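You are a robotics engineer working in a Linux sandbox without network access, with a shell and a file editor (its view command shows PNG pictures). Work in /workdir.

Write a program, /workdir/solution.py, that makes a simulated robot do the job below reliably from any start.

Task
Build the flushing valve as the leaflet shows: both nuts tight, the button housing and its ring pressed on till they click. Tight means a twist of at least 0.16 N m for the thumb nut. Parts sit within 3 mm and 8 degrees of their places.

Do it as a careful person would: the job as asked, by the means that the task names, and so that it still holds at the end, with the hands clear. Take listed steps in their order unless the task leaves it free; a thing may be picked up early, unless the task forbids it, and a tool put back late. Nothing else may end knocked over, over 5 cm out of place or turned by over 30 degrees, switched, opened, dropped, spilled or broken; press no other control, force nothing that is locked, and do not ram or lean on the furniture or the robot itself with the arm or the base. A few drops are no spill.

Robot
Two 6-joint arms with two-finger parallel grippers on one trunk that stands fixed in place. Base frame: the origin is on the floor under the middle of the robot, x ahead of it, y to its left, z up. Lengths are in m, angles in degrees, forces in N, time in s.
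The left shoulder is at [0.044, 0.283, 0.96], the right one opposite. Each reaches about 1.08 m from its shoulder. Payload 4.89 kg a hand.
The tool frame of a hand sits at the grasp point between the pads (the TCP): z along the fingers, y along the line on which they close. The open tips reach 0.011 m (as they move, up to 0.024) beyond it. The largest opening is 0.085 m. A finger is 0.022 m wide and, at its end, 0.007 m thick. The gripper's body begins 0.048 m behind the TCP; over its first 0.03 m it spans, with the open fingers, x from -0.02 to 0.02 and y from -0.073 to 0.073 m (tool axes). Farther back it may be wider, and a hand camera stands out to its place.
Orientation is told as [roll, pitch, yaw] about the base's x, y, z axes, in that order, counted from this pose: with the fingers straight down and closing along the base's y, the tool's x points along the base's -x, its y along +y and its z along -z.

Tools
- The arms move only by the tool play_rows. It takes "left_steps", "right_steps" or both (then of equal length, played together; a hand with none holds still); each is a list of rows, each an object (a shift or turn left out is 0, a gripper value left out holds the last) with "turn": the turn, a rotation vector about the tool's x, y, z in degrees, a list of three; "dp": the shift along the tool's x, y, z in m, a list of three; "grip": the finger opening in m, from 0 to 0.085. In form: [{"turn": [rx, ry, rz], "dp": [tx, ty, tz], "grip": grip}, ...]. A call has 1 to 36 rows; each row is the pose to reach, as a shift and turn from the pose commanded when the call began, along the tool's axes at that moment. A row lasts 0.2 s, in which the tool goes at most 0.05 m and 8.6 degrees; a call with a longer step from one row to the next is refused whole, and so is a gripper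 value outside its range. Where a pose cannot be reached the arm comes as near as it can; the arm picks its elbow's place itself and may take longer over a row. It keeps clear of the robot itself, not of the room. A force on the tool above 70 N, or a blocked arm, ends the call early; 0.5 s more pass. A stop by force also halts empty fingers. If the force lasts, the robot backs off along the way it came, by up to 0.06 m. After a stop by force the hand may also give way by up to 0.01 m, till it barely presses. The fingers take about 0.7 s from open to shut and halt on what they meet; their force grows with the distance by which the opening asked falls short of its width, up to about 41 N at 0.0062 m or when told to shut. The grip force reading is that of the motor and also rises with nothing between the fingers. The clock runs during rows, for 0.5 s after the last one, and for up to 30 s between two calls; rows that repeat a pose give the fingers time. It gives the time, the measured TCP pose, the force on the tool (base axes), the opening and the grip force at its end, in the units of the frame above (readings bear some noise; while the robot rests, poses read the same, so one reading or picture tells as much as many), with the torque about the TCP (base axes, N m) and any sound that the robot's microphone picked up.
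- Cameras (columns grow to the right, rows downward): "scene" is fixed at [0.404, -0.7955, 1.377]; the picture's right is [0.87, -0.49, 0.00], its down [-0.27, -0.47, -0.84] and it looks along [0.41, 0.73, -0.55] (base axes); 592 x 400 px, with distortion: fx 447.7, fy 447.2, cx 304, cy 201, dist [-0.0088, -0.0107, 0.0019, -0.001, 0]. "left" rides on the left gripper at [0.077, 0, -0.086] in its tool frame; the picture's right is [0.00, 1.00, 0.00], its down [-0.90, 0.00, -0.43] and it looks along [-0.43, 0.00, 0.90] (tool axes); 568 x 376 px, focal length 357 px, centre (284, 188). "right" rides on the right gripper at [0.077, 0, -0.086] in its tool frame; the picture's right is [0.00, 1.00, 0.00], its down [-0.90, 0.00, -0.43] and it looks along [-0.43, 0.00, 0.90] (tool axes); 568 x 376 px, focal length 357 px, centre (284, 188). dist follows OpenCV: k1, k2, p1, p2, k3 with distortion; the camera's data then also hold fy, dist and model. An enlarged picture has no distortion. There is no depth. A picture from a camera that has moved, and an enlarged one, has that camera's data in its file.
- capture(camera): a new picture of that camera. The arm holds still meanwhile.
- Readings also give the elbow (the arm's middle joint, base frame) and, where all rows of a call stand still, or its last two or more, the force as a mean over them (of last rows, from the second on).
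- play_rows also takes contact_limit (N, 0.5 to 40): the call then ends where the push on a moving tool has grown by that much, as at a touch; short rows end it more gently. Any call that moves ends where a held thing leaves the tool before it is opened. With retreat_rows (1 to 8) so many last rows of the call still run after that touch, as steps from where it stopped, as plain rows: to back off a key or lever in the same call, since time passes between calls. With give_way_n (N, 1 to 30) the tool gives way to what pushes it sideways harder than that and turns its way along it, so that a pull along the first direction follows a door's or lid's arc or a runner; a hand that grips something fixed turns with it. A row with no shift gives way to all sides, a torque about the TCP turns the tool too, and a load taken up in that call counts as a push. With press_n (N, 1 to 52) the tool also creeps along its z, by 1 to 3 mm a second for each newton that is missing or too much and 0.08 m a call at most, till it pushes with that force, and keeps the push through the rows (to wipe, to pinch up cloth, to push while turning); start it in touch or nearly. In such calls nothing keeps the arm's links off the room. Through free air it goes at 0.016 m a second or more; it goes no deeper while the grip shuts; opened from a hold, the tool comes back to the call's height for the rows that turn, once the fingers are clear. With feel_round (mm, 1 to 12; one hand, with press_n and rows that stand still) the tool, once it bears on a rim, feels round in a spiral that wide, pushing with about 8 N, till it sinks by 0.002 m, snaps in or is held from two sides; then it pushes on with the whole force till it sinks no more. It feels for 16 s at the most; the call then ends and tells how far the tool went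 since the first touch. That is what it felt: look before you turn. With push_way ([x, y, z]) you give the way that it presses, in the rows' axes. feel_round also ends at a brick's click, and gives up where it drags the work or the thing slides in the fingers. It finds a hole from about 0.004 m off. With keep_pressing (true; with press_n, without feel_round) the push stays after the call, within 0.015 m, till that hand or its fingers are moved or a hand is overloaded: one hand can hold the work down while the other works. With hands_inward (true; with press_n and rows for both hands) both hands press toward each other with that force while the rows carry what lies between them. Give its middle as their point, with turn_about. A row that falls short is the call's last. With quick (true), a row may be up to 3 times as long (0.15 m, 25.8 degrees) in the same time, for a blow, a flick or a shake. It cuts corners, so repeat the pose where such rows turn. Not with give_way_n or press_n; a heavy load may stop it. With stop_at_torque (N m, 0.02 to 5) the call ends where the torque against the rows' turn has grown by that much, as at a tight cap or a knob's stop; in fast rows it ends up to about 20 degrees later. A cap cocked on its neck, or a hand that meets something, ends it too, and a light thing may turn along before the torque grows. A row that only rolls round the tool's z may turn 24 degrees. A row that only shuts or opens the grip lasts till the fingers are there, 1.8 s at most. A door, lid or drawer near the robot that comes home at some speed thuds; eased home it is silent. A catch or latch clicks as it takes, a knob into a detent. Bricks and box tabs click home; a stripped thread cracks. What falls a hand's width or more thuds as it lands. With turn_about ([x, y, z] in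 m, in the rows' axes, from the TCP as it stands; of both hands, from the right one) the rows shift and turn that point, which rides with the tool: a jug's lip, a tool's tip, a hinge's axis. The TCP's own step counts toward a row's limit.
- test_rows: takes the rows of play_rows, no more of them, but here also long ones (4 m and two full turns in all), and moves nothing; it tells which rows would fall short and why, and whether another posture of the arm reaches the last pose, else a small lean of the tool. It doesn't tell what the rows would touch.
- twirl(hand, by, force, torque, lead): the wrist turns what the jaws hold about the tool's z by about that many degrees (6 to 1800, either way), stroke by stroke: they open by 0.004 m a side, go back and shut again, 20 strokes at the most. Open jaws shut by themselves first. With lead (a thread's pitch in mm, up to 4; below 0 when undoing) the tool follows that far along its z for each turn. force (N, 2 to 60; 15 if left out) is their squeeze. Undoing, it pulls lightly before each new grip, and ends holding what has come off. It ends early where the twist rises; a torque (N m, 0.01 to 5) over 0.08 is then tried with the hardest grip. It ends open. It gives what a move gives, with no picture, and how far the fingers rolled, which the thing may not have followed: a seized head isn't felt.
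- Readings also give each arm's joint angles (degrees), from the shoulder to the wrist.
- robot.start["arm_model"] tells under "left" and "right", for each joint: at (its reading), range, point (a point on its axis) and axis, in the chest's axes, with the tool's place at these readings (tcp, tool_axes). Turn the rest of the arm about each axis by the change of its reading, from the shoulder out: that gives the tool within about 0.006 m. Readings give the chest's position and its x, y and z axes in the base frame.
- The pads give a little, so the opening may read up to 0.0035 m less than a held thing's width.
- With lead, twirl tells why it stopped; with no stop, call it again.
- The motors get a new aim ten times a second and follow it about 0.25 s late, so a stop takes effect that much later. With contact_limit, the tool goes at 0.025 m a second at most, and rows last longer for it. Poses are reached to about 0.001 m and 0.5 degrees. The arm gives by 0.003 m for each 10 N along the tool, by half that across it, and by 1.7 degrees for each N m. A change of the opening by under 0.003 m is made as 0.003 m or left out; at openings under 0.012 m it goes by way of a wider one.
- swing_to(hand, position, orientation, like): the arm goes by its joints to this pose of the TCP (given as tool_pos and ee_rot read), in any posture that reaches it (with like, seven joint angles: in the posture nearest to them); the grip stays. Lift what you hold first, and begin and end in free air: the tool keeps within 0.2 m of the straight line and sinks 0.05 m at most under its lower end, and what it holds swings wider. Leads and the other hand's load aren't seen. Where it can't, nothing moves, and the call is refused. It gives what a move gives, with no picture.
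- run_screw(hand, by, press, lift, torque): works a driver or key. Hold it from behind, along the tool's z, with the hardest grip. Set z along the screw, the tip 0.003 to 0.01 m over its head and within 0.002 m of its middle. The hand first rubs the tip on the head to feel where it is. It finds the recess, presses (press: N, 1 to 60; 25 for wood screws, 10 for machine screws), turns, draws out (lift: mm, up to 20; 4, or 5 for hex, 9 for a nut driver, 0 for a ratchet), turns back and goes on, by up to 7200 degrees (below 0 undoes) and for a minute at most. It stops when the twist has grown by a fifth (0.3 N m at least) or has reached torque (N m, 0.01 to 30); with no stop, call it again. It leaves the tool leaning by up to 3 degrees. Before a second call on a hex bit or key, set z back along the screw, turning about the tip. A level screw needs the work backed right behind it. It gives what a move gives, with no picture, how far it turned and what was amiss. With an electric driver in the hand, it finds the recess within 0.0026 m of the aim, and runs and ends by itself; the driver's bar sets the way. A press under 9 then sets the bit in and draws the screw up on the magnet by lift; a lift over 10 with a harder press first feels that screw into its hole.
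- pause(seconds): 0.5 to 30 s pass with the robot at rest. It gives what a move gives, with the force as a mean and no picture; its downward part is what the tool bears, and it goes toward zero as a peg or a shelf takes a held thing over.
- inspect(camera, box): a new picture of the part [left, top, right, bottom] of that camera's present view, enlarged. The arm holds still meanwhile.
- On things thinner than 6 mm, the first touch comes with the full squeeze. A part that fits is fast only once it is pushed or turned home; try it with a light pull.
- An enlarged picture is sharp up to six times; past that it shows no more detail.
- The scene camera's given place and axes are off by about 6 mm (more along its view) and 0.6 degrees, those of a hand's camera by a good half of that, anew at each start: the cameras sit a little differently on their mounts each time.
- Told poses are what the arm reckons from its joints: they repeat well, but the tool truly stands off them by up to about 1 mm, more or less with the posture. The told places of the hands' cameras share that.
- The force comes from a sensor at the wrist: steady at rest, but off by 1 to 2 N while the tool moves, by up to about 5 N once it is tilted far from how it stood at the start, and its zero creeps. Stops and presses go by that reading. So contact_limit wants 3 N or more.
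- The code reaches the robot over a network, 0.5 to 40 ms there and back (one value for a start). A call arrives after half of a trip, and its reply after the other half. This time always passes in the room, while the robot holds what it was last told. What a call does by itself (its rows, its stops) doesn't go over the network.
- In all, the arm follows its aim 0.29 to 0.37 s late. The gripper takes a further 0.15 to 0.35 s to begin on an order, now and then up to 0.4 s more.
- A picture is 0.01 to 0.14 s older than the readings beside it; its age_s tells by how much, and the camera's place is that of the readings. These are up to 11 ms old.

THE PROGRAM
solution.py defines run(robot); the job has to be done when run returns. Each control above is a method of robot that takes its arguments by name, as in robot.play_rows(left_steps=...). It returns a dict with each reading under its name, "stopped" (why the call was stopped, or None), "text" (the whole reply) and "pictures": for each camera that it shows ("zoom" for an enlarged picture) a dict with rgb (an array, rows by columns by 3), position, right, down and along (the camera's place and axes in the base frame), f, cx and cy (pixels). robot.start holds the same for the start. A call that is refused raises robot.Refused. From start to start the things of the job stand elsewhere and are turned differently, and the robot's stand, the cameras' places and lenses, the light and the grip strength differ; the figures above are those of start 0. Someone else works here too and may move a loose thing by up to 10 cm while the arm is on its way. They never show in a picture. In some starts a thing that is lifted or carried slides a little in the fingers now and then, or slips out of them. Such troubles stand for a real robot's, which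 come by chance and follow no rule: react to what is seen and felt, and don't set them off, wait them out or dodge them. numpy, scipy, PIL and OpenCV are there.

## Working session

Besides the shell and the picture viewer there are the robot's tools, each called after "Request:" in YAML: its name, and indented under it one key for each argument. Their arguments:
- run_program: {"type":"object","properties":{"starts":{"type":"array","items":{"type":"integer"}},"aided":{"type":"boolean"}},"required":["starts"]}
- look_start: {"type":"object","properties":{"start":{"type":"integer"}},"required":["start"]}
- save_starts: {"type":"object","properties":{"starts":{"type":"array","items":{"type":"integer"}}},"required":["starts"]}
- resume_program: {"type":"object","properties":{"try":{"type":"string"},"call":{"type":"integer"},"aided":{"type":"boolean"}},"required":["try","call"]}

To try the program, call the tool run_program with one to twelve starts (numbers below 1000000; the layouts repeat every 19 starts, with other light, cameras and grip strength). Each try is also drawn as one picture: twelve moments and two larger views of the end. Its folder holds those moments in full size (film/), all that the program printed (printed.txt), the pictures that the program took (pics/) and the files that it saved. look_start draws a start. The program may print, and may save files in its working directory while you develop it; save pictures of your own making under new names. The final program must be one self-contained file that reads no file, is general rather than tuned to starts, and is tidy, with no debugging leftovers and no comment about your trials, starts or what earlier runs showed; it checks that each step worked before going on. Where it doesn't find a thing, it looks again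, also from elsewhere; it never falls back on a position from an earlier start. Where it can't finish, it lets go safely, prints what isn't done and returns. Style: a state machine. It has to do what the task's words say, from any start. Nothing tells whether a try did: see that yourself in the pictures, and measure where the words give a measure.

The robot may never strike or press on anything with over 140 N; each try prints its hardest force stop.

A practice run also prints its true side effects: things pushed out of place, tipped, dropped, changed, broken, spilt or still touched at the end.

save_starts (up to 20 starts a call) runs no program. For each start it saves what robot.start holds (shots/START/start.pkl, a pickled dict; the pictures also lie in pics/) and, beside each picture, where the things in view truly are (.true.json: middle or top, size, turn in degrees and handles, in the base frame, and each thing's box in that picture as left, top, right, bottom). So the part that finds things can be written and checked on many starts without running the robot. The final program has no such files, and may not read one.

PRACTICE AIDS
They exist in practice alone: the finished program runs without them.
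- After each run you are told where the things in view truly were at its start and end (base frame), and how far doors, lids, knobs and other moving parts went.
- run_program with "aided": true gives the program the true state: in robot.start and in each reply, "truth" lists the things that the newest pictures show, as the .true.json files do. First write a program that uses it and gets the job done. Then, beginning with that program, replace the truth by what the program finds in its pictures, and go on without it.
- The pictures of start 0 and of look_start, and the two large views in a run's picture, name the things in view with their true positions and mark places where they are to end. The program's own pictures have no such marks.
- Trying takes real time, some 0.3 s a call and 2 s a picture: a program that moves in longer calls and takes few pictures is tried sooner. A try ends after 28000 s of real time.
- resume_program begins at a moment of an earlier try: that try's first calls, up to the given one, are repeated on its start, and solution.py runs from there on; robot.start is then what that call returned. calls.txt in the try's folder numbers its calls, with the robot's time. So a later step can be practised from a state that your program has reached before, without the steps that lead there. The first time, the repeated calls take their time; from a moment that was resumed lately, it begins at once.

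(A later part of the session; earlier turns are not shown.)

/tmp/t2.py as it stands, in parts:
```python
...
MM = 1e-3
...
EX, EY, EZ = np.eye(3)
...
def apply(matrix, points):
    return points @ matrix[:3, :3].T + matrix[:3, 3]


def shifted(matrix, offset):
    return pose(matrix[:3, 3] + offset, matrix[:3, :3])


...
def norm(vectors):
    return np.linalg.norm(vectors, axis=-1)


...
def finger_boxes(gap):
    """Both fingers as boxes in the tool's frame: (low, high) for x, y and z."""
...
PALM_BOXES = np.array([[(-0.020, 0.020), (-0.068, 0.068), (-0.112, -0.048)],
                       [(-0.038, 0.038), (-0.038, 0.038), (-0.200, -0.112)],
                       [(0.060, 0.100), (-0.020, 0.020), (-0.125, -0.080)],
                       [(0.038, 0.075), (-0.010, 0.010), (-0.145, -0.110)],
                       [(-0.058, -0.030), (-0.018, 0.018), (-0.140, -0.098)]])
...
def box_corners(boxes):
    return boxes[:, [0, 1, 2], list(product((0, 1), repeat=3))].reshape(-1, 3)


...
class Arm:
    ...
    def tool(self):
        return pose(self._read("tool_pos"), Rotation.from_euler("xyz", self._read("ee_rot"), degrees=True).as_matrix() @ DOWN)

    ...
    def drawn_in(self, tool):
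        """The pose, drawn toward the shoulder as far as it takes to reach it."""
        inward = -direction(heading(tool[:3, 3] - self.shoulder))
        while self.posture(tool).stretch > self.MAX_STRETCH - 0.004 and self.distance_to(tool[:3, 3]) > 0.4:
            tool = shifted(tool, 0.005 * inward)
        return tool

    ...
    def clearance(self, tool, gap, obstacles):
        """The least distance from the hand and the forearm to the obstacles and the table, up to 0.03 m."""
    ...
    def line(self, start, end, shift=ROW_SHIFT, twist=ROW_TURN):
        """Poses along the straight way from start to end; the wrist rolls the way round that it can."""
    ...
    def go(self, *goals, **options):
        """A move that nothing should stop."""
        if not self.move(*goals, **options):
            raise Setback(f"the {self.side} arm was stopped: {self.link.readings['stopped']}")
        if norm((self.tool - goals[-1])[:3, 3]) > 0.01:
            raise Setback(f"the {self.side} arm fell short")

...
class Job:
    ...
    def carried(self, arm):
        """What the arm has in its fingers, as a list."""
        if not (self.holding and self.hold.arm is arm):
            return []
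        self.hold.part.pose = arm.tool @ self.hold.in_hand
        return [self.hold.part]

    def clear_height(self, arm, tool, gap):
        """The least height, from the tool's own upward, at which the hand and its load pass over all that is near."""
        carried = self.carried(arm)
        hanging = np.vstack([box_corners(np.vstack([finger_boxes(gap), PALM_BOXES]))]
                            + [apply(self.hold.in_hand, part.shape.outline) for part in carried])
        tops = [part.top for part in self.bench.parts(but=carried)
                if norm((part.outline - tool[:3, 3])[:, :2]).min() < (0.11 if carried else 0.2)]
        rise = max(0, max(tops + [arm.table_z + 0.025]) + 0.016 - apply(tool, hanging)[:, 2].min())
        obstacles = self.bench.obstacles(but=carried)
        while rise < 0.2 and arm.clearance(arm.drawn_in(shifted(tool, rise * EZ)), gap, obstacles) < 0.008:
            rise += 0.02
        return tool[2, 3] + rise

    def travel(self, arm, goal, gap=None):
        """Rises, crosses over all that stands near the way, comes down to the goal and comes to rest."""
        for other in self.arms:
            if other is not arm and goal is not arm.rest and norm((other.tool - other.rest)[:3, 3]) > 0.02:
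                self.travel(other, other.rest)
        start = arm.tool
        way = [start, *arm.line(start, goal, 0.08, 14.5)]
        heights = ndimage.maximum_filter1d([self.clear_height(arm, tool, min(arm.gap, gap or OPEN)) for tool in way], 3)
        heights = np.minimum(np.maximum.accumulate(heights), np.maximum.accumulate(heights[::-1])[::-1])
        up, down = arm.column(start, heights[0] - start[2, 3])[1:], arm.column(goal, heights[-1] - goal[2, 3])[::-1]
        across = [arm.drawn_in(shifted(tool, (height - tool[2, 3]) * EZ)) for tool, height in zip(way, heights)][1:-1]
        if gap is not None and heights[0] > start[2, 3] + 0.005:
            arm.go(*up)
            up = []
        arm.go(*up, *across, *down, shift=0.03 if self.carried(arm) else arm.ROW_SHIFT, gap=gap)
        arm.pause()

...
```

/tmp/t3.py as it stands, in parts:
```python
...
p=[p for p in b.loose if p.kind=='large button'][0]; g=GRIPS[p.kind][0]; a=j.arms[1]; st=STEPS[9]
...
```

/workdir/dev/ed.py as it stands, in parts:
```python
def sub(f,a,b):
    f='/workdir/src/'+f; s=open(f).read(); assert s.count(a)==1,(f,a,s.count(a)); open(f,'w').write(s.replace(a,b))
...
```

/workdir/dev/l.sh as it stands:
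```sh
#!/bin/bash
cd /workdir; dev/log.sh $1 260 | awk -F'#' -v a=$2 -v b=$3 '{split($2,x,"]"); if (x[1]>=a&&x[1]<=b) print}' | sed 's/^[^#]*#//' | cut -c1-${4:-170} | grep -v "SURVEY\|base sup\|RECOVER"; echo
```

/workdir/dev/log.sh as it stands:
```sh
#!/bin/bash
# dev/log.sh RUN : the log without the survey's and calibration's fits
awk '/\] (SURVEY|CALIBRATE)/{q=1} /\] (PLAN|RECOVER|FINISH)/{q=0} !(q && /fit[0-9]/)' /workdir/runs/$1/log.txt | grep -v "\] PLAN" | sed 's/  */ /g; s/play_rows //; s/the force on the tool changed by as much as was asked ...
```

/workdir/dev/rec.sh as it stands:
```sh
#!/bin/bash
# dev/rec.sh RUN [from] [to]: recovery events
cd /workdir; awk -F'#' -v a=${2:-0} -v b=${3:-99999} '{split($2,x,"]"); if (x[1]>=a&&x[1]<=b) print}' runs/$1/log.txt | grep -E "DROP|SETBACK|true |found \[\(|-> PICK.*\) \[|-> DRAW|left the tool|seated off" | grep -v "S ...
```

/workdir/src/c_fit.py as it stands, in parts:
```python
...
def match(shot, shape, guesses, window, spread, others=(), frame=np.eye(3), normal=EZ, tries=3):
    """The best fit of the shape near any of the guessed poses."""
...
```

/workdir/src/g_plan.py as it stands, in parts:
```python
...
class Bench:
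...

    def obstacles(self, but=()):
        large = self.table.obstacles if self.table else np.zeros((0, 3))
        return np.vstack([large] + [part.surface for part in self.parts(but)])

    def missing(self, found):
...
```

Request:
run_program:
  starts: [42,43,44,45,46,47,48,49,50,51,52,53]

```text
start 42: the program ran to its end; ended at 1090 s after 540 calls; force stops 0; side effects: none; picture: runs/038_start42/film.png
truly, at the start (base frame, m): flushing valve base middle [0.944, -0.124, 0.819], turned 152.0 degrees; valve seal middle [0.884, 0.117, 0.747], turned 175.0 degrees; overflow pipe middle [0.735, -0.193, 0.796], turned -109.0 degrees; large float middle [0.728, 0.181, 0.757], turned -172.0 degrees; small float middle [0.767, 0.049, 0.75], turned -45.0 degrees; valve bridge middle [0.912, -0.444, 0.745], turned 169.0 degrees; large button middle [0.905, -0.325, 0.752], turned -119.0 degrees; small button middle [0.96, -0.345, 0.752], turned -11.0 degrees; thumb nut middle [0.671, -0.09, 0.748], turned 152.0 degrees; thumb nut middle [0.742, -0.127, 0.748], turned -104.0 degrees; button housing middle [0.672, -0.372, 0.758], turned 119.0 degrees; button ring middle [0.819, -0.53, 0.747], turned 6.0 degrees
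truly, at the end (base frame, m): flushing valve base middle [0.757, -0.01, 0.819], turned 154.0 degrees; valve seal middle [0.757, -0.01, 0.777], turned -145.0 degrees; overflow pipe middle [0.757, -0.01, 0.841], turned -106.0 degrees; large float middle [0.757, -0.01, 0.813], turned 175.0 degrees; small float middle [0.758, -0.01, 0.84], turned -53.0 degrees; valve bridge middle [0.758, -0.01, 0.88], turned 154.0 degrees; large button middle [0.751, -0.007, 0.923], turned -27.0 degrees; small button middle [0.77, -0.015, 0.923], turned -26.0 degrees; thumb nut middle [0.717, 0.01, 0.893], turned -136.0 degrees; thumb nut middle [0.798, -0.03, 0.893], turned -39.0 degrees; button housing middle [0.758, -0.01, 0.903], turned 153.0 degrees; button ring middle [0.758, -0.01, 0.919], turned 24.0 degrees

start 43: the program ran to its end; ended at 1046 s after 509 calls; force stops 0; side effects: none; picture: runs/038_start43/film.png
truly, at the start (base frame, m): flushing valve base middle [0.905, -0.267, 0.819], turned -99.0 degrees; valve seal middle [0.637, -0.034, 0.747], turned 122.0 degrees; overflow pipe middle [0.729, 0.113, 0.796], turned -155.0 degrees; large float middle [0.922, -0.053, 0.757], turned 0.0 degrees; small float middle [0.681, 0.193, 0.75], turned 172.0 degrees; valve bridge middle [0.755, -0.059, 0.745], turned 84.0 degrees; large button middle [0.711, -0.164, 0.752], turned 96.0 degrees; small button middle [0.669, -0.347, 0.752], turned -71.0 degrees; thumb nut middle [0.825, -0.034, 0.748], turned -144.0 degrees; thumb nut middle [0.737, -0.214, 0.748], turned 97.0 degrees; button housing middle [0.688, -0.469, 0.758], turned -178.0 degrees; button ring middle [0.894, -0.413, 0.747], turned -66.0 degrees
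truly, at the end (base frame, m): flushing valve base middle [0.849, -0.259, 0.819], turned -123.0 degrees; valve seal middle [0.849, -0.259, 0.777], turned 117.0 degrees; overflow pipe middle [0.849, -0.259, 0.841], turned 172.0 degrees; large float middle [0.849, -0.259, 0.813], turned -3.0 degrees; small float middle [0.849, -0.259, 0.84], turned 153.0 degrees; valve bridge middle [0.849, -0.259, 0.88], turned 57.0 degrees; large button middle [0.853, -0.253, 0.923], turned -119.0 degrees; small button middle [0.842, -0.27, 0.923], turned -119.0 degrees; thumb nut middle [0.824, -0.297, 0.893], turned -160.0 degrees; thumb nut middle [0.874, -0.221, 0.893], turned 131.0 degrees; button housing middle [0.849, -0.259, 0.903], turned -151.0 degrees; button ring middle [0.849, -0.259, 0.919], turned -55.0 degrees

start 44: the program ran to its end; ended at 1162 s after 638 calls; force stops 0; side effects: none; picture: runs/038_start44/film.png
truly, at the start (base frame, m): flushing valve base middle [0.83, -0.088, 0.819], turned 6.0 degrees; valve seal middle [0.697, 0.353, 0.747], turned -159.0 degrees; overflow pipe middle [0.689, -0.013, 0.796], turned -118.0 degrees; large float middle [0.754, 0.192, 0.757], turned -133.0 degrees; small float middle [0.72, 0.078, 0.75], turned -116.0 degrees; valve bridge middle [0.937, -0.335, 0.745], turned -38.0 degrees; large button middle [0.98, 0.042, 0.752], turned 136.0 degrees; small button middle [0.698, -0.114, 0.752], turned -83.0 degrees; thumb nut middle [0.841, 0.139, 0.748], turned -74.0 degrees; thumb nut middle [0.862, -0.227, 0.748], turned 119.0 degrees; button housing middle [0.766, -0.38, 0.758], turned -113.0 degrees; button ring middle [0.699, -0.217, 0.747], turned 90.0 degrees
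truly, at the end (base frame, m): flushing valve base middle [0.75, -0.024, 0.819], turned -23.0 degrees; valve seal middle [0.75, -0.024, 0.777], turned -129.0 degrees; overflow pipe middle [0.75, -0.024, 0.841], turned -126.0 degrees; large float middle [0.75, -0.025, 0.813], turned -141.0 degrees; small float middle [0.749, -0.025, 0.84], turned -124.0 degrees; valve bridge middle [0.75, -0.024, 0.88], turned -23.0 degrees; large button middle [0.743, -0.021, 0.923], turned -23.0 degrees; small button middle [0.762, -0.029, 0.923], turned -23.0 degrees; thumb nut middle [0.792, -0.042, 0.893], turned -138.0 degrees; thumb nut middle [0.709, -0.007, 0.893], turned 39.0 degrees; button housing middle [0.75, -0.024, 0.903], turned -76.0 degrees; button ring middle [0.75, -0.024, 0.919], turned -173.0 degrees
pick: the seal is not where it was

start 45: the program ran to its end; ended at 1316 s after 714 calls; force stops 0; side effects: none; picture: runs/038_start45/film.png
truly, at the start (base frame, m): flushing valve base middle [0.902, -0.069, 0.819], turned -33.0 degrees; valve seal middle [0.706, 0.366, 0.747], turned -127.0 degrees; overflow pipe middle [0.925, 0.1, 0.796], turned -167.0 degrees; large float middle [0.74, 0.172, 0.757], turned -68.0 degrees; small float middle [0.74, 0.028, 0.75], turned 84.0 degrees; valve bridge middle [0.872, -0.234, 0.745], turned -83.0 degrees; large button middle [0.824, 0.191, 0.752], turned -134.0 degrees; small button middle [0.689, -0.183, 0.752], turned -127.0 degrees; thumb nut middle [0.791, 0.095, 0.748], turned -16.0 degrees; thumb nut middle [0.781, -0.111, 0.748], turned -70.0 degrees; button housing middle [0.769, -0.173, 0.758], turned 80.0 degrees; button ring middle [0.748, -0.34, 0.747], turned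 7.0 degrees
truly, at the end (base frame, m): flushing valve base middle [0.756, -0.024, 0.819], turned -32.0 degrees; valve seal middle [0.756, -0.024, 0.777], turned -120.0 degrees; overflow pipe middle [0.756, -0.024, 0.841], turned 176.0 degrees; large float middle [0.756, -0.024, 0.813], turned -87.0 degrees; small float middle [0.755, -0.024, 0.84], turned 68.0 degrees; valve bridge middle [0.756, -0.023, 0.88], turned -32.0 degrees; large button middle [0.749, -0.018, 0.923], turned -32.0 degrees; small button middle [0.765, -0.029, 0.923], turned -32.0 degrees; thumb nut middle [0.794, -0.048, 0.893], turned -93.0 degrees; thumb nut middle [0.718, 0.0, 0.893], turned 160.0 degrees; button housing middle [0.756, -0.023, 0.903], turned 77.0 degrees; button ring middle [0.756, -0.023, 0.919], turned 65.0 degrees
pick: the small float is not where it was

start 46: the program ran to its end; ended at 1298 s after 697 calls; force stops 0; side effects: none; picture: runs/038_start46/film.png
truly, at the start (base frame, m): flushing valve base middle [0.887, 0.035, 0.819], turned 98.0 degrees; valve seal middle [0.707, 0.129, 0.747], turned -40.0 degrees; overflow pipe middle [0.966, 0.299, 0.796], turned 64.0 degrees; large float middle [0.856, 0.163, 0.757], turned -125.0 degrees; small float middle [0.741, 0.471, 0.75], turned 96.0 degrees; valve bridge middle [0.959, -0.16, 0.745], turned 36.0 degrees; large button middle [0.841, -0.122, 0.752], turned -148.0 degrees; small button middle [0.736, -0.028, 0.752], turned 30.0 degrees; thumb nut middle [0.716, -0.081, 0.748], turned 173.0 degrees; thumb nut middle [0.743, -0.204, 0.748], turned 102.0 degrees; button housing middle [0.834, -0.277, 0.758], turned 115.0 degrees; button ring middle [0.713, -0.324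, 0.747], turned 104.0 degrees
truly, at the end (base frame, m): flushing valve base middle [0.75, 0.005, 0.819], turned 138.0 degrees; valve seal middle [0.75, 0.005, 0.777], turned -26.0 degrees; overflow pipe middle [0.75, 0.005, 0.84], turned 37.0 degrees; large float middle [0.75, 0.004, 0.813], turned -135.0 degrees; small float middle [0.75, 0.005, 0.84], turned 53.0 degrees; valve bridge middle [0.751, 0.005, 0.88], turned -42.0 degrees; large button middle [0.745, 0.01, 0.923], turned -43.0 degrees; small button middle [0.76, -0.003, 0.923], turned -43.0 degrees; thumb nut middle [0.783, -0.025, 0.893], turned 62.0 degrees; thumb nut middle [0.717, 0.035, 0.893], turned -176.0 degrees; button housing middle [0.751, 0.005, 0.903], turned 102.0 degrees; button ring middle [0.751, 0.005, 0.919], turned 122.0 degrees
pick: the bridge is not where it was

start 47: the program ran to its end; ended at 1319 s after 720 calls; force stops 0; side effects: flush ring on the floor; picture: runs/038_start47/film.png
truly, at the start (base frame, m): flushing valve base middle [0.862, -0.182, 0.819], turned 79.0 degrees; valve seal middle [0.728, 0.146, 0.747], turned -68.0 degrees; overflow pipe middle [1.015, 0.043, 0.796], turned -30.0 degrees; large float middle [0.702, -0.172, 0.757], turned -133.0 degrees; small float middle [0.706, -0.044, 0.75], turned 17.0 degrees; valve bridge middle [0.954, -0.356, 0.745], turned 70.0 degrees; large button middle [0.752, 0.038, 0.752], turned -8.0 degrees; small button middle [0.876, -0.537, 0.752], turned 151.0 degrees; thumb nut middle [0.852, -0.005, 0.748], turned 78.0 degrees; thumb nut middle [0.643, -0.345, 0.748], turned -154.0 degrees; button housing middle [0.728, -0.415, 0.758], turned -107.0 degrees; button ring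 middle [0.753, -0.317, 0.747], turned 137.0 degrees
truly, at the end (base frame, m): flushing valve base middle [0.839, -0.175, 0.819], turned 63.0 degrees; valve seal middle [0.838, -0.176, 0.777], turned -77.0 degrees; overflow pipe middle [0.838, -0.175, 0.841], turned -27.0 degrees; large float middle [0.839, -0.175, 0.813], turned -130.0 degrees; small float middle [0.838, -0.175, 0.84], turned 41.0 degrees; valve bridge middle [0.839, -0.176, 0.88], turned 63.0 degrees; large button middle [0.842, -0.168, 0.923], turned -116.0 degrees; small button middle [0.833, -0.187, 0.923], turned -116.0 degrees; thumb nut middle [0.818, -0.216, 0.893], turned 71.0 degrees; thumb nut middle [0.859, -0.135, 0.893], turned -148.0 degrees; button housing middle [0.839, -0.176, 0.903], turned -75.0 degrees
aim: the right arm was stopped: stopped in row 5 (right hand): the held thing left the tool; the commanded pose is now the measured one
aim: the right arm was stopped: stopped in row 12 (right hand): the held thing left the tool; the commanded pose is now the measured one
survey: not found on the table: ring
survey: not found on the table: ring
Not done: ring

start 48: the program ran to its end; ended at 1076 s after 549 calls; force stops 0; side effects: none; picture: runs/038_start48/film.png
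truly, at the start (base frame, m): flushing valve base middle [0.71, -0.13, 0.819], turned -134.0 degrees; valve seal middle [0.867, 0.054, 0.747], turned -75.0 degrees; overflow pipe middle [1.007, 0.096, 0.796], turned 30.0 degrees; large float middle [0.714, 0.135, 0.757], turned -176.0 degrees; small float middle [0.889, 0.162, 0.75], turned 140.0 degrees; valve bridge middle [0.876, -0.092, 0.745], turned 10.0 degrees; large button middle [0.677, 0.056, 0.752], turned 22.0 degrees; small button middle [0.912, -0.204, 0.752], turned -81.0 degrees; thumb nut middle [0.862, -0.169, 0.748], turned -97.0 degrees; thumb nut middle [0.729, -0.392, 0.748], turned 93.0 degrees; button housing middle [0.792, -0.456, 0.758], turned 133.0 degrees; button ring middle [0.753, -0.296, 0.747], turned -87.0 degrees
truly, at the end (base frame, m): flushing valve base middle [0.705, -0.09, 0.819], turned -136.0 degrees; valve seal middle [0.705, -0.09, 0.777], turned -151.0 degrees; overflow pipe middle [0.705, -0.09, 0.84], turned 14.0 degrees; large float middle [0.704, -0.09, 0.813], turned -165.0 degrees; small float middle [0.704, -0.09, 0.84], turned 154.0 degrees; valve bridge middle [0.705, -0.09, 0.88], turned 44.0 degrees; large button middle [0.699, -0.096, 0.923], turned 44.0 degrees; small button middle [0.715, -0.082, 0.923], turned 44.0 degrees; thumb nut middle [0.738, -0.059, 0.893], turned -90.0 degrees; thumb nut middle [0.673, -0.121, 0.893], turned 100.0 degrees; button housing middle [0.705, -0.09, 0.903], turned 161.0 degrees; button ring middle [0.705, -0.09, 0.919], turned -28.0 degrees

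start 49: the program ran to its end; ended at 1104 s after 547 calls; force stops 0; side effects: none; picture: runs/038_start49/film.png
truly, at the start (base frame, m): flushing valve base middle [0.865, 0.032, 0.819], turned 172.0 degrees; valve seal middle [0.784, 0.4, 0.747], turned -77.0 degrees; overflow pipe middle [0.736, 0.197, 0.796], turned -159.0 degrees; large float middle [0.832, 0.218, 0.757], turned -138.0 degrees; small float middle [0.87, 0.326, 0.75], turned -90.0 degrees; valve bridge middle [0.868, -0.182, 0.745], turned 116.0 degrees; large button middle [0.7, -0.052, 0.752], turned 100.0 degrees; small button middle [0.743, 0.052, 0.752], turned 102.0 degrees; thumb nut middle [0.748, 0.295, 0.748], turned -100.0 degrees; thumb nut middle [0.766, -0.13, 0.748], turned -96.0 degrees; button housing middle [0.779, -0.309, 0.758], turned -113.0 degrees; button ring middle [0.769, -0.222, 0.747], turned 86.0 degrees
truly, at the end (base frame, m): flushing valve base middle [0.725, 0.048, 0.819], turned 174.0 degrees; valve seal middle [0.725, 0.047, 0.777], turned -53.0 degrees; overflow pipe middle [0.724, 0.048, 0.84], turned 177.0 degrees; large float middle [0.723, 0.048, 0.813], turned -154.0 degrees; small float middle [0.724, 0.048, 0.84], turned -141.0 degrees; valve bridge middle [0.724, 0.048, 0.88], turned 174.0 degrees; large button middle [0.715, 0.049, 0.923], turned -6.0 degrees; small button middle [0.736, 0.047, 0.923], turned -6.0 degrees; thumb nut middle [0.769, 0.043, 0.893], turned -162.0 degrees; thumb nut middle [0.68, 0.052, 0.893], turned -171.0 degrees; button housing middle [0.724, 0.048, 0.903], turned -75.0 degrees; button ring middle [0.724, 0.048, 0.919], turned 5.0 degrees

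start 50: the program ran to its end; ended at 1073 s after 538 calls; force stops 0; side effects: none; picture: runs/038_start50/film.png
truly, at the start (base frame, m): flushing valve base middle [0.71, 0.023, 0.819], turned 4.0 degrees; valve seal middle [0.925, 0.075, 0.747], turned -145.0 degrees; overflow pipe middle [0.841, -0.022, 0.796], turned 118.0 degrees; large float middle [0.811, 0.196, 0.757], turned -95.0 degrees; small float middle [0.676, 0.158, 0.75], turned -37.0 degrees; valve bridge middle [0.994, -0.13, 0.745], turned 88.0 degrees; large button middle [0.782, -0.231, 0.752], turned -45.0 degrees; small button middle [0.937, -0.027, 0.752], turned -27.0 degrees; thumb nut middle [0.721, -0.136, 0.748], turned -160.0 degrees; thumb nut middle [0.73, -0.264, 0.748], turned 176.0 degrees; button housing middle [0.912, -0.38, 0.758], turned -86.0 degrees; button ring middle [0.95, -0.271, 0.747], turned 36.0 degrees
truly, at the end (base frame, m): flushing valve base middle [0.71, 0.023, 0.819], turned 2.0 degrees; valve seal middle [0.71, 0.023, 0.777], turned -89.0 degrees; overflow pipe middle [0.71, 0.023, 0.84], turned 119.0 degrees; large float middle [0.71, 0.023, 0.813], turned -125.0 degrees; small float middle [0.71, 0.022, 0.84], turned -49.0 degrees; valve bridge middle [0.71, 0.024, 0.88], turned -178.0 degrees; large button middle [0.701, 0.023, 0.923], turned 2.0 degrees; small button middle [0.722, 0.024, 0.923], turned 2.0 degrees; thumb nut middle [0.755, 0.025, 0.893], turned 135.0 degrees; thumb nut middle [0.665, 0.022, 0.893], turned 113.0 degrees; button housing middle [0.71, 0.024, 0.903], turned -69.0 degrees; button ring middle [0.71, 0.024, 0.919], turned 82.0 degrees

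start 51: the program ran to its end; ended at 1188 s after 616 calls; force stops 0; side effects: none; picture: runs/038_start51/film.png
truly, at the start (base frame, m): flushing valve base middle [0.801, -0.089, 0.819], turned 168.0 degrees; valve seal middle [0.699, 0.332, 0.747], turned 178.0 degrees; overflow pipe middle [0.73, 0.219, 0.796], turned -103.0 degrees; large float middle [0.779, 0.325, 0.757], turned -69.0 degrees; small float middle [0.888, 0.208, 0.75], turned -20.0 degrees; valve bridge middle [0.947, -0.173, 0.745], turned -59.0 degrees; large button middle [0.773, 0.018, 0.752], turned 86.0 degrees; small button middle [0.81, 0.099, 0.752], turned 79.0 degrees; thumb nut middle [0.992, 0.014, 0.748], turned 151.0 degrees; thumb nut middle [1.051, -0.137, 0.748], turned -163.0 degrees; button housing middle [0.891, -0.366, 0.758], turned 13.0 degrees; button ring middle [0.738, -0.274, 0.747], turned 93.0 degrees
truly, at the end (base frame, m): flushing valve base middle [0.752, -0.032, 0.819], turned 139.0 degrees; valve seal middle [0.752, -0.032, 0.777], turned -176.0 degrees; overflow pipe middle [0.752, -0.032, 0.84], turned -129.0 degrees; large float middle [0.751, -0.032, 0.813], turned -100.0 degrees; small float middle [0.752, -0.033, 0.84], turned -46.0 degrees; valve bridge middle [0.752, -0.031, 0.88], turned -41.0 degrees; large button middle [0.745, -0.026, 0.923], turned -42.0 degrees; small button middle [0.761, -0.038, 0.923], turned -42.0 degrees; thumb nut middle [0.786, -0.061, 0.893], turned -111.0 degrees; thumb nut middle [0.718, -0.002, 0.893], turned -62.0 degrees; button housing middle [0.752, -0.031, 0.903], turned 17.0 degrees; button ring middle [0.752, -0.031, 0.919], turned 127.0 degrees

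start 52: the program ran to its end; ended at 1064 s after 530 calls; force stops 0; side effects: none; picture: runs/038_start52/film.png
truly, at the start (base frame, m): flushing valve base middle [0.89, 0.035, 0.819], turned 157.0 degrees; valve seal middle [0.7, 0.233, 0.747], turned -147.0 degrees; overflow pipe middle [0.677, -0.2, 0.796], turned 156.0 degrees; large float middle [0.814, 0.219, 0.757], turned -150.0 degrees; small float middle [0.665, -0.033, 0.75], turned -32.0 degrees; valve bridge middle [0.91, -0.149, 0.745], turned -116.0 degrees; large button middle [0.898, -0.26, 0.752], turned -131.0 degrees; small button middle [0.986, -0.382, 0.752], turned 51.0 degrees; thumb nut middle [0.748, -0.06, 0.748], turned -98.0 degrees; thumb nut middle [0.813, -0.207, 0.748], turned 1.0 degrees; button housing middle [0.747, -0.319, 0.758], turned -92.0 degrees; button ring middle [0.794, -0.399, 0.747], turned -2.0 degrees
truly, at the end (base frame, m): flushing valve base middle [0.723, 0.063, 0.819], turned 168.0 degrees; valve seal middle [0.723, 0.063, 0.777], turned -111.0 degrees; overflow pipe middle [0.723, 0.063, 0.841], turned 174.0 degrees; large float middle [0.723, 0.062, 0.813], turned -161.0 degrees; small float middle [0.723, 0.062, 0.84], turned -58.0 degrees; valve bridge middle [0.723, 0.064, 0.88], turned 168.0 degrees; large button middle [0.716, 0.065, 0.923], turned -11.0 degrees; small button middle [0.735, 0.061, 0.923], turned -12.0 degrees; thumb nut middle [0.767, 0.054, 0.893], turned 179.0 degrees; thumb nut middle [0.679, 0.072, 0.893], turned -64.0 degrees; button housing middle [0.723, 0.064, 0.903], turned -59.0 degrees; button ring middle [0.723, 0.064, 0.919], turned 46.0 degrees

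start 53: the program ran to its end; ended at 543 s after 386 calls; force stops 0; side effects: flush housing on the floor; picture: runs/038_start53/film.png
truly, at the start (base frame, m): flushing valve base middle [0.845, 0.132, 0.819], turned -88.0 degrees; valve seal middle [0.835, 0.471, 0.747], turned 11.0 degrees; overflow pipe middle [1.025, 0.233, 0.796], turned -150.0 degrees; large float middle [0.912, 0.257, 0.757], turned 177.0 degrees; small float middle [0.931, 0.418, 0.75], turned -82.0 degrees; valve bridge middle [0.998, 0.088, 0.745], turned 26.0 degrees; large button middle [0.664, -0.214, 0.752], turned -23.0 degrees; small button middle [0.692, 0.161, 0.752], turned -18.0 degrees; thumb nut middle [0.706, 0.083, 0.748], turned 178.0 degrees; thumb nut middle [0.788, -0.103, 0.748], turned -110.0 degrees; button housing middle [0.858, -0.071, 0.758], turned 97.0 degrees; button ring middle [0.7, -0.034, 0.747], turned 67.0 degrees
truly, at the end (base frame, m): flushing valve base middle [0.826, 0.127, 0.819], turned -97.0 degrees; valve seal middle [0.835, 0.471, 0.747], turned 11.0 degrees; overflow pipe middle [1.025, 0.233, 0.796], turned -150.0 degrees; large float middle [0.912, 0.257, 0.757], turned 177.0 degrees; small float middle [0.931, 0.418, 0.75], turned -82.0 degrees; valve bridge middle [0.797, 0.318, 0.745], turned 25.0 degrees; large button middle [0.664, -0.214, 0.752], turned -23.0 degrees; small button middle [0.692, 0.161, 0.752], turned -18.0 degrees; thumb nut middle [0.706, 0.083, 0.748], turned 178.0 degrees; thumb nut middle [0.781, -0.108, 0.748], turned -126.0 degrees; button ring middle [0.7, -0.034, 0.747], turned 67.0 degrees
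set_down: the right arm was stopped: stopped in row 10 (right hand): the held thing left the tool; the commanded pose is now the measured one
survey: not found on the table: housing
survey: not found on the table: housing
Not done: seal, pipe, large float, small float, bridge, nut, nut, housing, small button, large button, ring
```

```bash
cd /workdir && dev/rec.sh 038_start47; dev/rec.sh 038_start53; grep -h "left the tool" runs/038_start{47,53}/log.txt | grep play_rows | sed 's/  */ /g' | cut -c1-260; dev/l.sh 038_start53 215 262 170
```

```text
76 -> DRAW_BASE base right 60 None
124 P pipe left 30 0.69 0.05
ok ok ok 281 LEFT
281 ! the right arm was stopped: stopped in row 5 right hand: the held thing left the tool
327 found small float 704 -46 741 0
ok ok ok ok ok ok ok 566 LEFT
566 ! the right arm was stopped: stopped in row 12 right hand: the held thing left the tool
642 ! not found on the table: ring
716 ! not found on the table: ring
117 -> DRAW_BASE base right 60 None
165 P bridge left 60 0.795 0.32 
186 P housing right 0  0.81 -0.04
202 LEFT
202 ! the right arm was stopped: stopped in row 10 right hand: the held thing left the tool
293 ! not found on the table: housing
382 ! not found on the table: housing
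[ 417.6 #281] play_rows {} stopped= the held thing left the tool; the commanded pose is now the measured o [] F [0.4, -0.6, -0.1] T [0.06, 0.07, -0.02] z [0.7067, -0.0455, 0.8478] gap 0.0143
[1115.2 #566] play_rows {} stopped= the held thing left the tool; the commanded pose is now the measured o ['heard=thud'] F [0.6, -1.9, 0.5] T [0.25, 0.07, 0.0] z [0.7763, -0.2889, 0.9743] gap 0.0109
[ 304.2 #202] play_rows {} stopped= the held thing left the tool; the commanded pose is now the measured o ['heard=thud'] F [0.0, 0.1, 0.3] T [0.0, 0.01, -0.01] z [0.8203, -0.0471, 0.9488] gap 0.0
```

View /workdir/runs/038_start53/film.png

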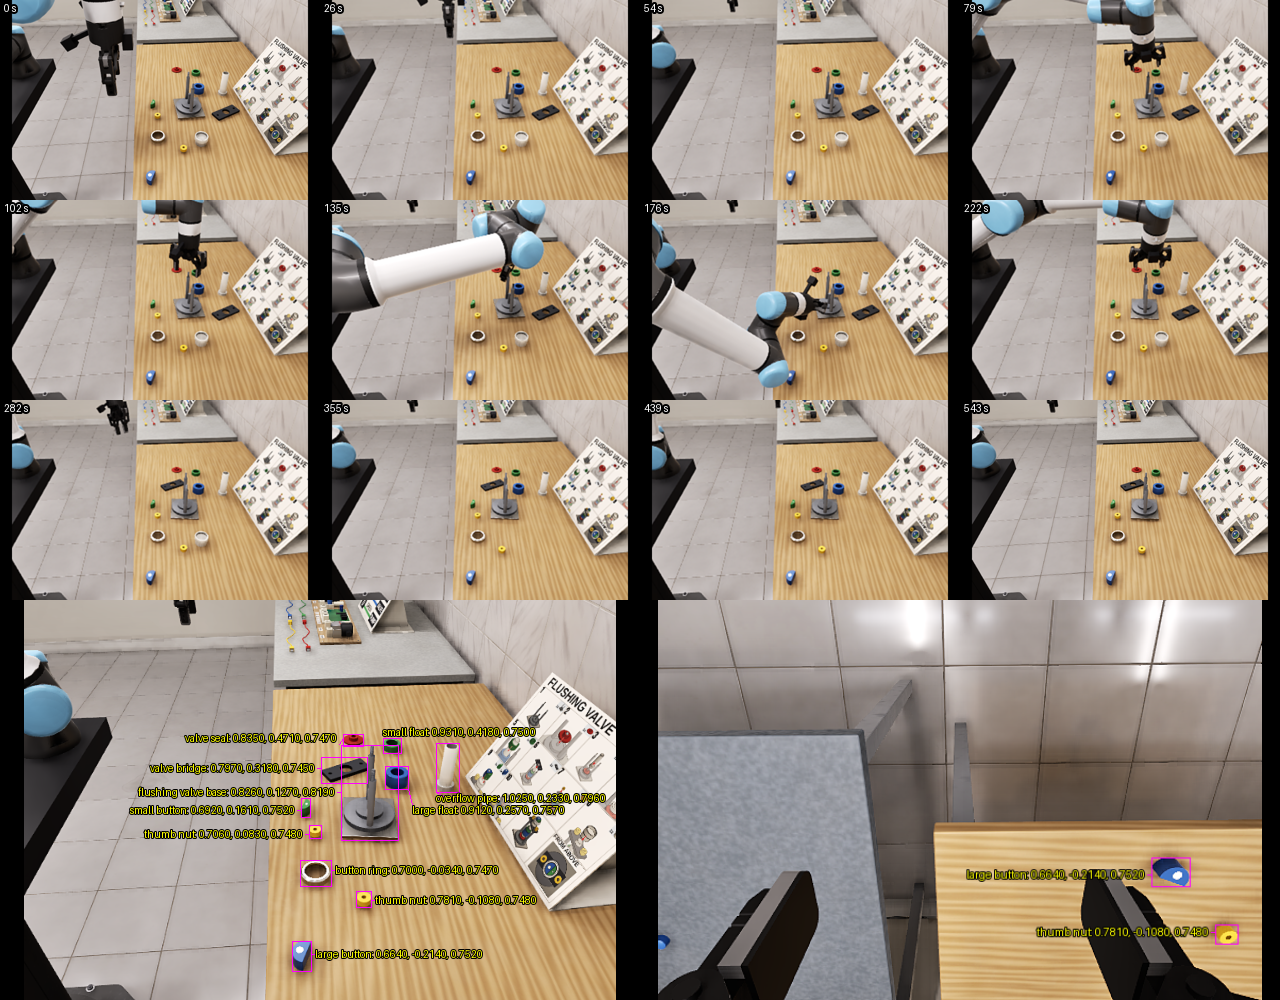

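```bash
cd /workdir && python3 - <<'P'
import glob,re
for f in sorted(glob.glob('runs/0[23]*/log.txt')):
    L=open(f).read().splitlines(); st=''; pend=None; drop=False
    for l in L:
        l=re.sub(r'  +',' ',l.strip()); 
        try: h,b=l.split('] ',1)
        except: continue
        if re.match(r'[A-Z_]{3,}\b',b) and not b.startswith(('SETBACK','DROP')): st=b
        if b.startswith('DROP'): drop=True
        if b.startswith('play') and ('left the tool' in b or 'thud' in b) and st.startswith(('AIM','SET_DOWN')):
            m=re.search(r' z \[(.*?)\]',b)
            if m and not pend: pend=(' '.join(st.split()[1:-1]),[round(float(x)*1000) for x in m.group(1).split(',')],'left' in b)
        if pend and (b.startswith('found [') or 'not found on' in b):
            m=re.findall(r"\('%s', array\(\[(.*?)\]\), (\d+)"%pend[0],b)
            out=[([round(float(x)) for x in a.split(',')],t) for a,t in m]
            print(f[5:-8],'nat' if pend[2] else 'delib',pend[:2],[(p,t,round(((p[0]-pend[1][0])**2+(p[1]-pend[1][1])**2)**.5)) for p,t in out] or b[:60]); pend=None
P
```

```text
020_start6 nat ('bridge', [857, -162, 942]) SETBACK not found on the table: bridge
020_start7 nat ('pipe', [910, 109, 988]) SETBACK not found on the table: pipe
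021_start9 nat ('bridge', [941, -357, 936]) [([1138, -80, 757], '9', 340)]
024_start2 nat ('housing', [692, -281, 959]) [([728, -325, 762], '80', 57)]
025_start14 nat ('large float', [812, 211, 955]) [([807, 222, 741], '0', 12)]
025_start16 nat ('housing', [795, -369, 912]) [([728, -467, 778], '180', 119)]
025_start21 nat ('small button', [772, -409, 826]) [([793, -446, 737], '90', 43)]
025_start21 nat ('small button', [755, -514, 814]) [([929, -457, 761], '90', 183)]
025_start21 nat ('small button', [849, -253, 922]) [([883, -218, 761], '90', 49)]
025_start21 nat ('small button', [853, -270, 804]) [([796, -373, 761], '90', 118)]
026_start10 nat ('bridge', [905, -222, 818]) [([852, -218, 741], '0', 53)]
026_start10 delib ('seal', [749, -130, 948]) [([782, -154, 760], '150', 41)]
026_start16 delib ('seal', [869, -145, 947]) [([920, -48, 756], '180', 110)]
026_start16 delib ('seal', [849, -218, 958]) [([844, -96, 758], '165', 122)]
026_start16 delib ('pipe', [831, -87, 1025]) [([795, -24, 764], '94', 73)]
026_start16 delib ('large float', [809, -75, 955]) [([798, -59, 769], '90', 19)]
026_start16 delib ('small float', [769, -128, 942]) [([708, -132, 742], '0', 61)]
026_start16 delib ('bridge', [915, -384, 940]) [([914, -385, 741], '0', 1)]
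026_start18 delib ('large float', [807, -15, 954]) [([807, 56, 768], '90', 71)]
026_start18 delib ('bridge', [897, -243, 939]) [([901, -232, 741], '0', 12)]
026_start18 delib ('housing', [755, -205, 963]) [([899, -68, 761], '79', 199)]
026_start3 delib ('seal', [859, -135, 947]) [([873, -136, 755], '28', 14)]
026_start3 delib ('seal', [659, -88, 883]) [([871, -150, 760], '156', 221)]
026_start5 delib ('pipe', [863, -187, 1025]) SETBACK not found on the table: nut
027_start1 delib ('pipe', [765, -86, 1024]) [([795, -148, 847], '171', 69)]
027_start12 delib ('large float', [745, 4, 956]) [([905, -296, 768], '90', 340)]
027_start12 delib ('small float', [745, 15, 944]) [([847, -220, 741], '0', 256)]
027_start12 delib ('bridge', [831, -115, 940]) [([801, -106, 741], '0', 31)]
027_start12 delib ('nut', [774, 8, 950]) [([783, -72, 741], '0', 81), ([728, -265, 741], '0', 277)]
027_start12 delib ('housing', [741, 42, 965]) [([1044, 134, 762], '80', 317)]
027_start18 delib ('seal', [714, 26, 930]) [([826, -132, 791], '180', 194)]
033_start37 nat ('pipe', [766, 78, 953]) [([782, 44, 764], '93', 38)]
033_start37 nat ('pipe', [810, -392, 948]) [([798, -441, 741], '0', 50)]
037_start36 nat ('large button', [707, -105, 986]) SETBACK not found on the table: large button
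037_start38 nat ('large button', [710, -166, 950]) [([702, -179, 746], '91', 15)]
038_start47 nat ('small float', [707, -46, 848]) [([704, -46, 741], '0', 3)]
038_start47 nat ('ring', [776, -289, 974]) SETBACK not found on the table: ring
038_start53 nat ('housing', [820, -47, 949]) SETBACK not found on the table: housing
```

```bash
cd /workdir && cat > /tmp/e.py <<'P'
from ed import *
sub('h_job.py','''        carried = self.carried(arm)
        hanging = np.vstack([box_corners(np.vstack([finger_boxes(gap), PALM_BOXES]))]
                            + [apply(self.hold.in_hand, part.shape.outline) for part in carried])
        tops = [part.top for part in self.bench.parts(but=carried)
                if norm((part.outline - tool[:3, 3])[:, :2]).min() < (0.11 if carried else 0.2)]
        rise = max(0, max(tops + [arm.table_z + 0.025]) + 0.016 - apply(tool, hanging)[:, 2].min())
        obstacles = self.bench.obstacles(but=carried)
        while rise < 0.2 and arm.clearance(arm.drawn_in(shifted(tool, rise * EZ)), gap, obstacles) < 0.008:
            rise += 0.02
        return tool[2, 3] + rise
''','''        carried = self.carried(arm)
        load, berth = (apply(self.hold.in_hand, carried[0].shape.outline), 0.02) if carried else (np.zeros((1, 3)), 0.2)
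        hanging = np.vstack([load, box_corners(np.vstack([finger_boxes(gap), PALM_BOXES]))])
        parts, obstacles = self.bench.surfaces(but=carried), self.bench.obstacles(but=carried)
        rise = 0
        while True:
            there = arm.drawn_in(shifted(tool, rise * EZ))
            outline = apply(there, load)[:, :2]
            near = norm(parts[:, :2] - outline.mean(0)) < norm(outline - outline.mean(0)).max() + berth
            short = parts[near, 2].max(initial=arm.table_z + 0.025) + 0.016 - apply(there, hanging)[:, 2].min()
            if short < 0.5 * MM and (rise > 0.25 or arm.clearance(there, gap, obstacles) > 0.008):
                return there[2, 3]
            rise += short if short >= 0.5 * MM else 0.02
''')
sub('h_job.py','''        """Rises, crosses over all that stands near the way, comes down to the goal and comes to rest."""
''','''        """Rises, crosses over all that stands near the way, comes down to the goal and comes to rest.
        A load is kept as low as may be, so that it can't fall far."""
''')
sub('h_job.py','''        start = arm.tool
        way = [start, *arm.line(start, goal, 0.08, 14.5)]
''','''        start, shift = arm.tool, 0.03 if self.carried(arm) else arm.ROW_SHIFT
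        if self.carried(arm):
            low = min(start[2, 3], goal[2, 3])
            way = arm.line(*(shifted(end, (low - end[2, 3]) * EZ) for end in (start, goal)), shift)
        else:
            way = arm.line(start, goal, 0.08, 14.5)
        way = [start, *way[:-1], goal]
''')
sub('h_job.py','''arm.go(*up, *across, *down, shift=0.03 if self.carried(arm) else arm.ROW_SHIFT, gap=gap)''','''arm.go(*up, *across, *down, shift=shift, gap=gap)''')
sub('g_plan.py','''    def obstacles(self, but=()):
        large = self.table.obstacles if self.table else np.zeros((0, 3))
        return np.vstack([large] + [part.surface for part in self.parts(but)])
''','''    def surfaces(self, but=()):
        return np.vstack([np.zeros((0, 3))] + [part.surface for part in self.parts(but)])

    def obstacles(self, but=()):
        return np.vstack([self.surfaces(but), self.table.obstacles]) if self.table else self.surfaces(but)
''')
P
PYTHONPATH=dev python3 /tmp/e.py && cat dev/k.sh dev/t2.py | head -80
```

```text
#!/bin/bash
# dev/k.sh script.py : runs with src + hooks' loader; kept(run,call) gives (job,state)
cd /workdir; (cat src/*.py dev/truth.py; sed -n '/^def _undill/,/return U/p' dev/hooks.py; echo "import pickle as _pk
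def kept(run,call):
    j,s,st=_undill(_pk.load(open(f'/workdir/runs/{run}/kept.pkl','rb'))[call]); return j,s
class Dev(Job): pass"; cat $1) > /tmp/_k_$$.py; shift; python3 /tmp/_k_$$.py "$@"; rm /tmp/_k_$$.py
import pickle,json,glob,sys,time
class FakeRobot:
    Refused=RuntimeError
    def __init__(s,k): s.start=pickle.load(open(f'/workdir/shots/{k}/start.pkl','rb'))
def layout(k):
    seen=[]
    for f in glob.glob(f'/workdir/shots/{k}/pics/*.true.json'):
        for t in json.load(open(f))['things']:
            if not any(t['name']==u['name'] and t['centre']==u['centre'] for u in seen): seen.append(t)
    return true_parts(seen)
def dry(k,parts=None):
    j=Job(FakeRobot(k)); b=j.bench
    P=parts or layout(k); b.base=[p for p in P if p.kind=='base'][0]; b.loose=[p for p in P if p.kind!='base']; b.table=BoxTable(P); j.surveyed=True
    log=[f'n={len(P)}']; slow=0
    def lean(h): return int(round(angle_between(h.in_hand[:3,2],-EZ)))
    try:
        for _ in range(40):
            t0=time.time(); st=j.plan(); h=j.hold; slow=max(slow,time.time()-t0)
            if st is State.FINISH: break
            if st is State.CALIBRATE: h.arm.calibrated_from=h.arm.distance_to(b.base.place); log.append(f'cal {h.arm.side[0]}{h.arm.calibrated_from:.2f}')
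            elif st is State.DRAW_BASE: log.append(f'drag {h.arm.side[0]}{lean(h)} {np.round((j.base_spot-b.base.place)[:2]*100)}'); b.move_valve(b.drawn(h,b.post_shift(h,j.base_spot)))
            elif j.set_down_at is not None:
                p=h.part; log.append(f'{p.kind}:{h.arm.side[0]}{lean(h)} g{GRIPS[p.kind].index(h.grip) if h.grip in GRIPS[p.kind] else 'P'} t{tilt(p.pose):.0f}>{tilt(j.set_down_at):.0f} {norm(j.set_down_at[:3,3]-p.place)*100:.0f}cm'); p.pose=j.set_down_at if not 1<tilt(j.set_down_at)<75 else level(j.set_down_at,TABLE_Z)
            else: seat,_=b.way_in(h,j.step); h.part.pose=seat; j.count_as_fitted(h.part)
        else: log.append('LOOP')
    except Setback as e: log.append(f'SETBACK {j.step.kind} {e}')
    print(k,'; '.join(log),f'{slow:.1f}s',flush=True)
if __name__=='__main__':
    for k in eval(sys.argv[1]): dry(k)
```

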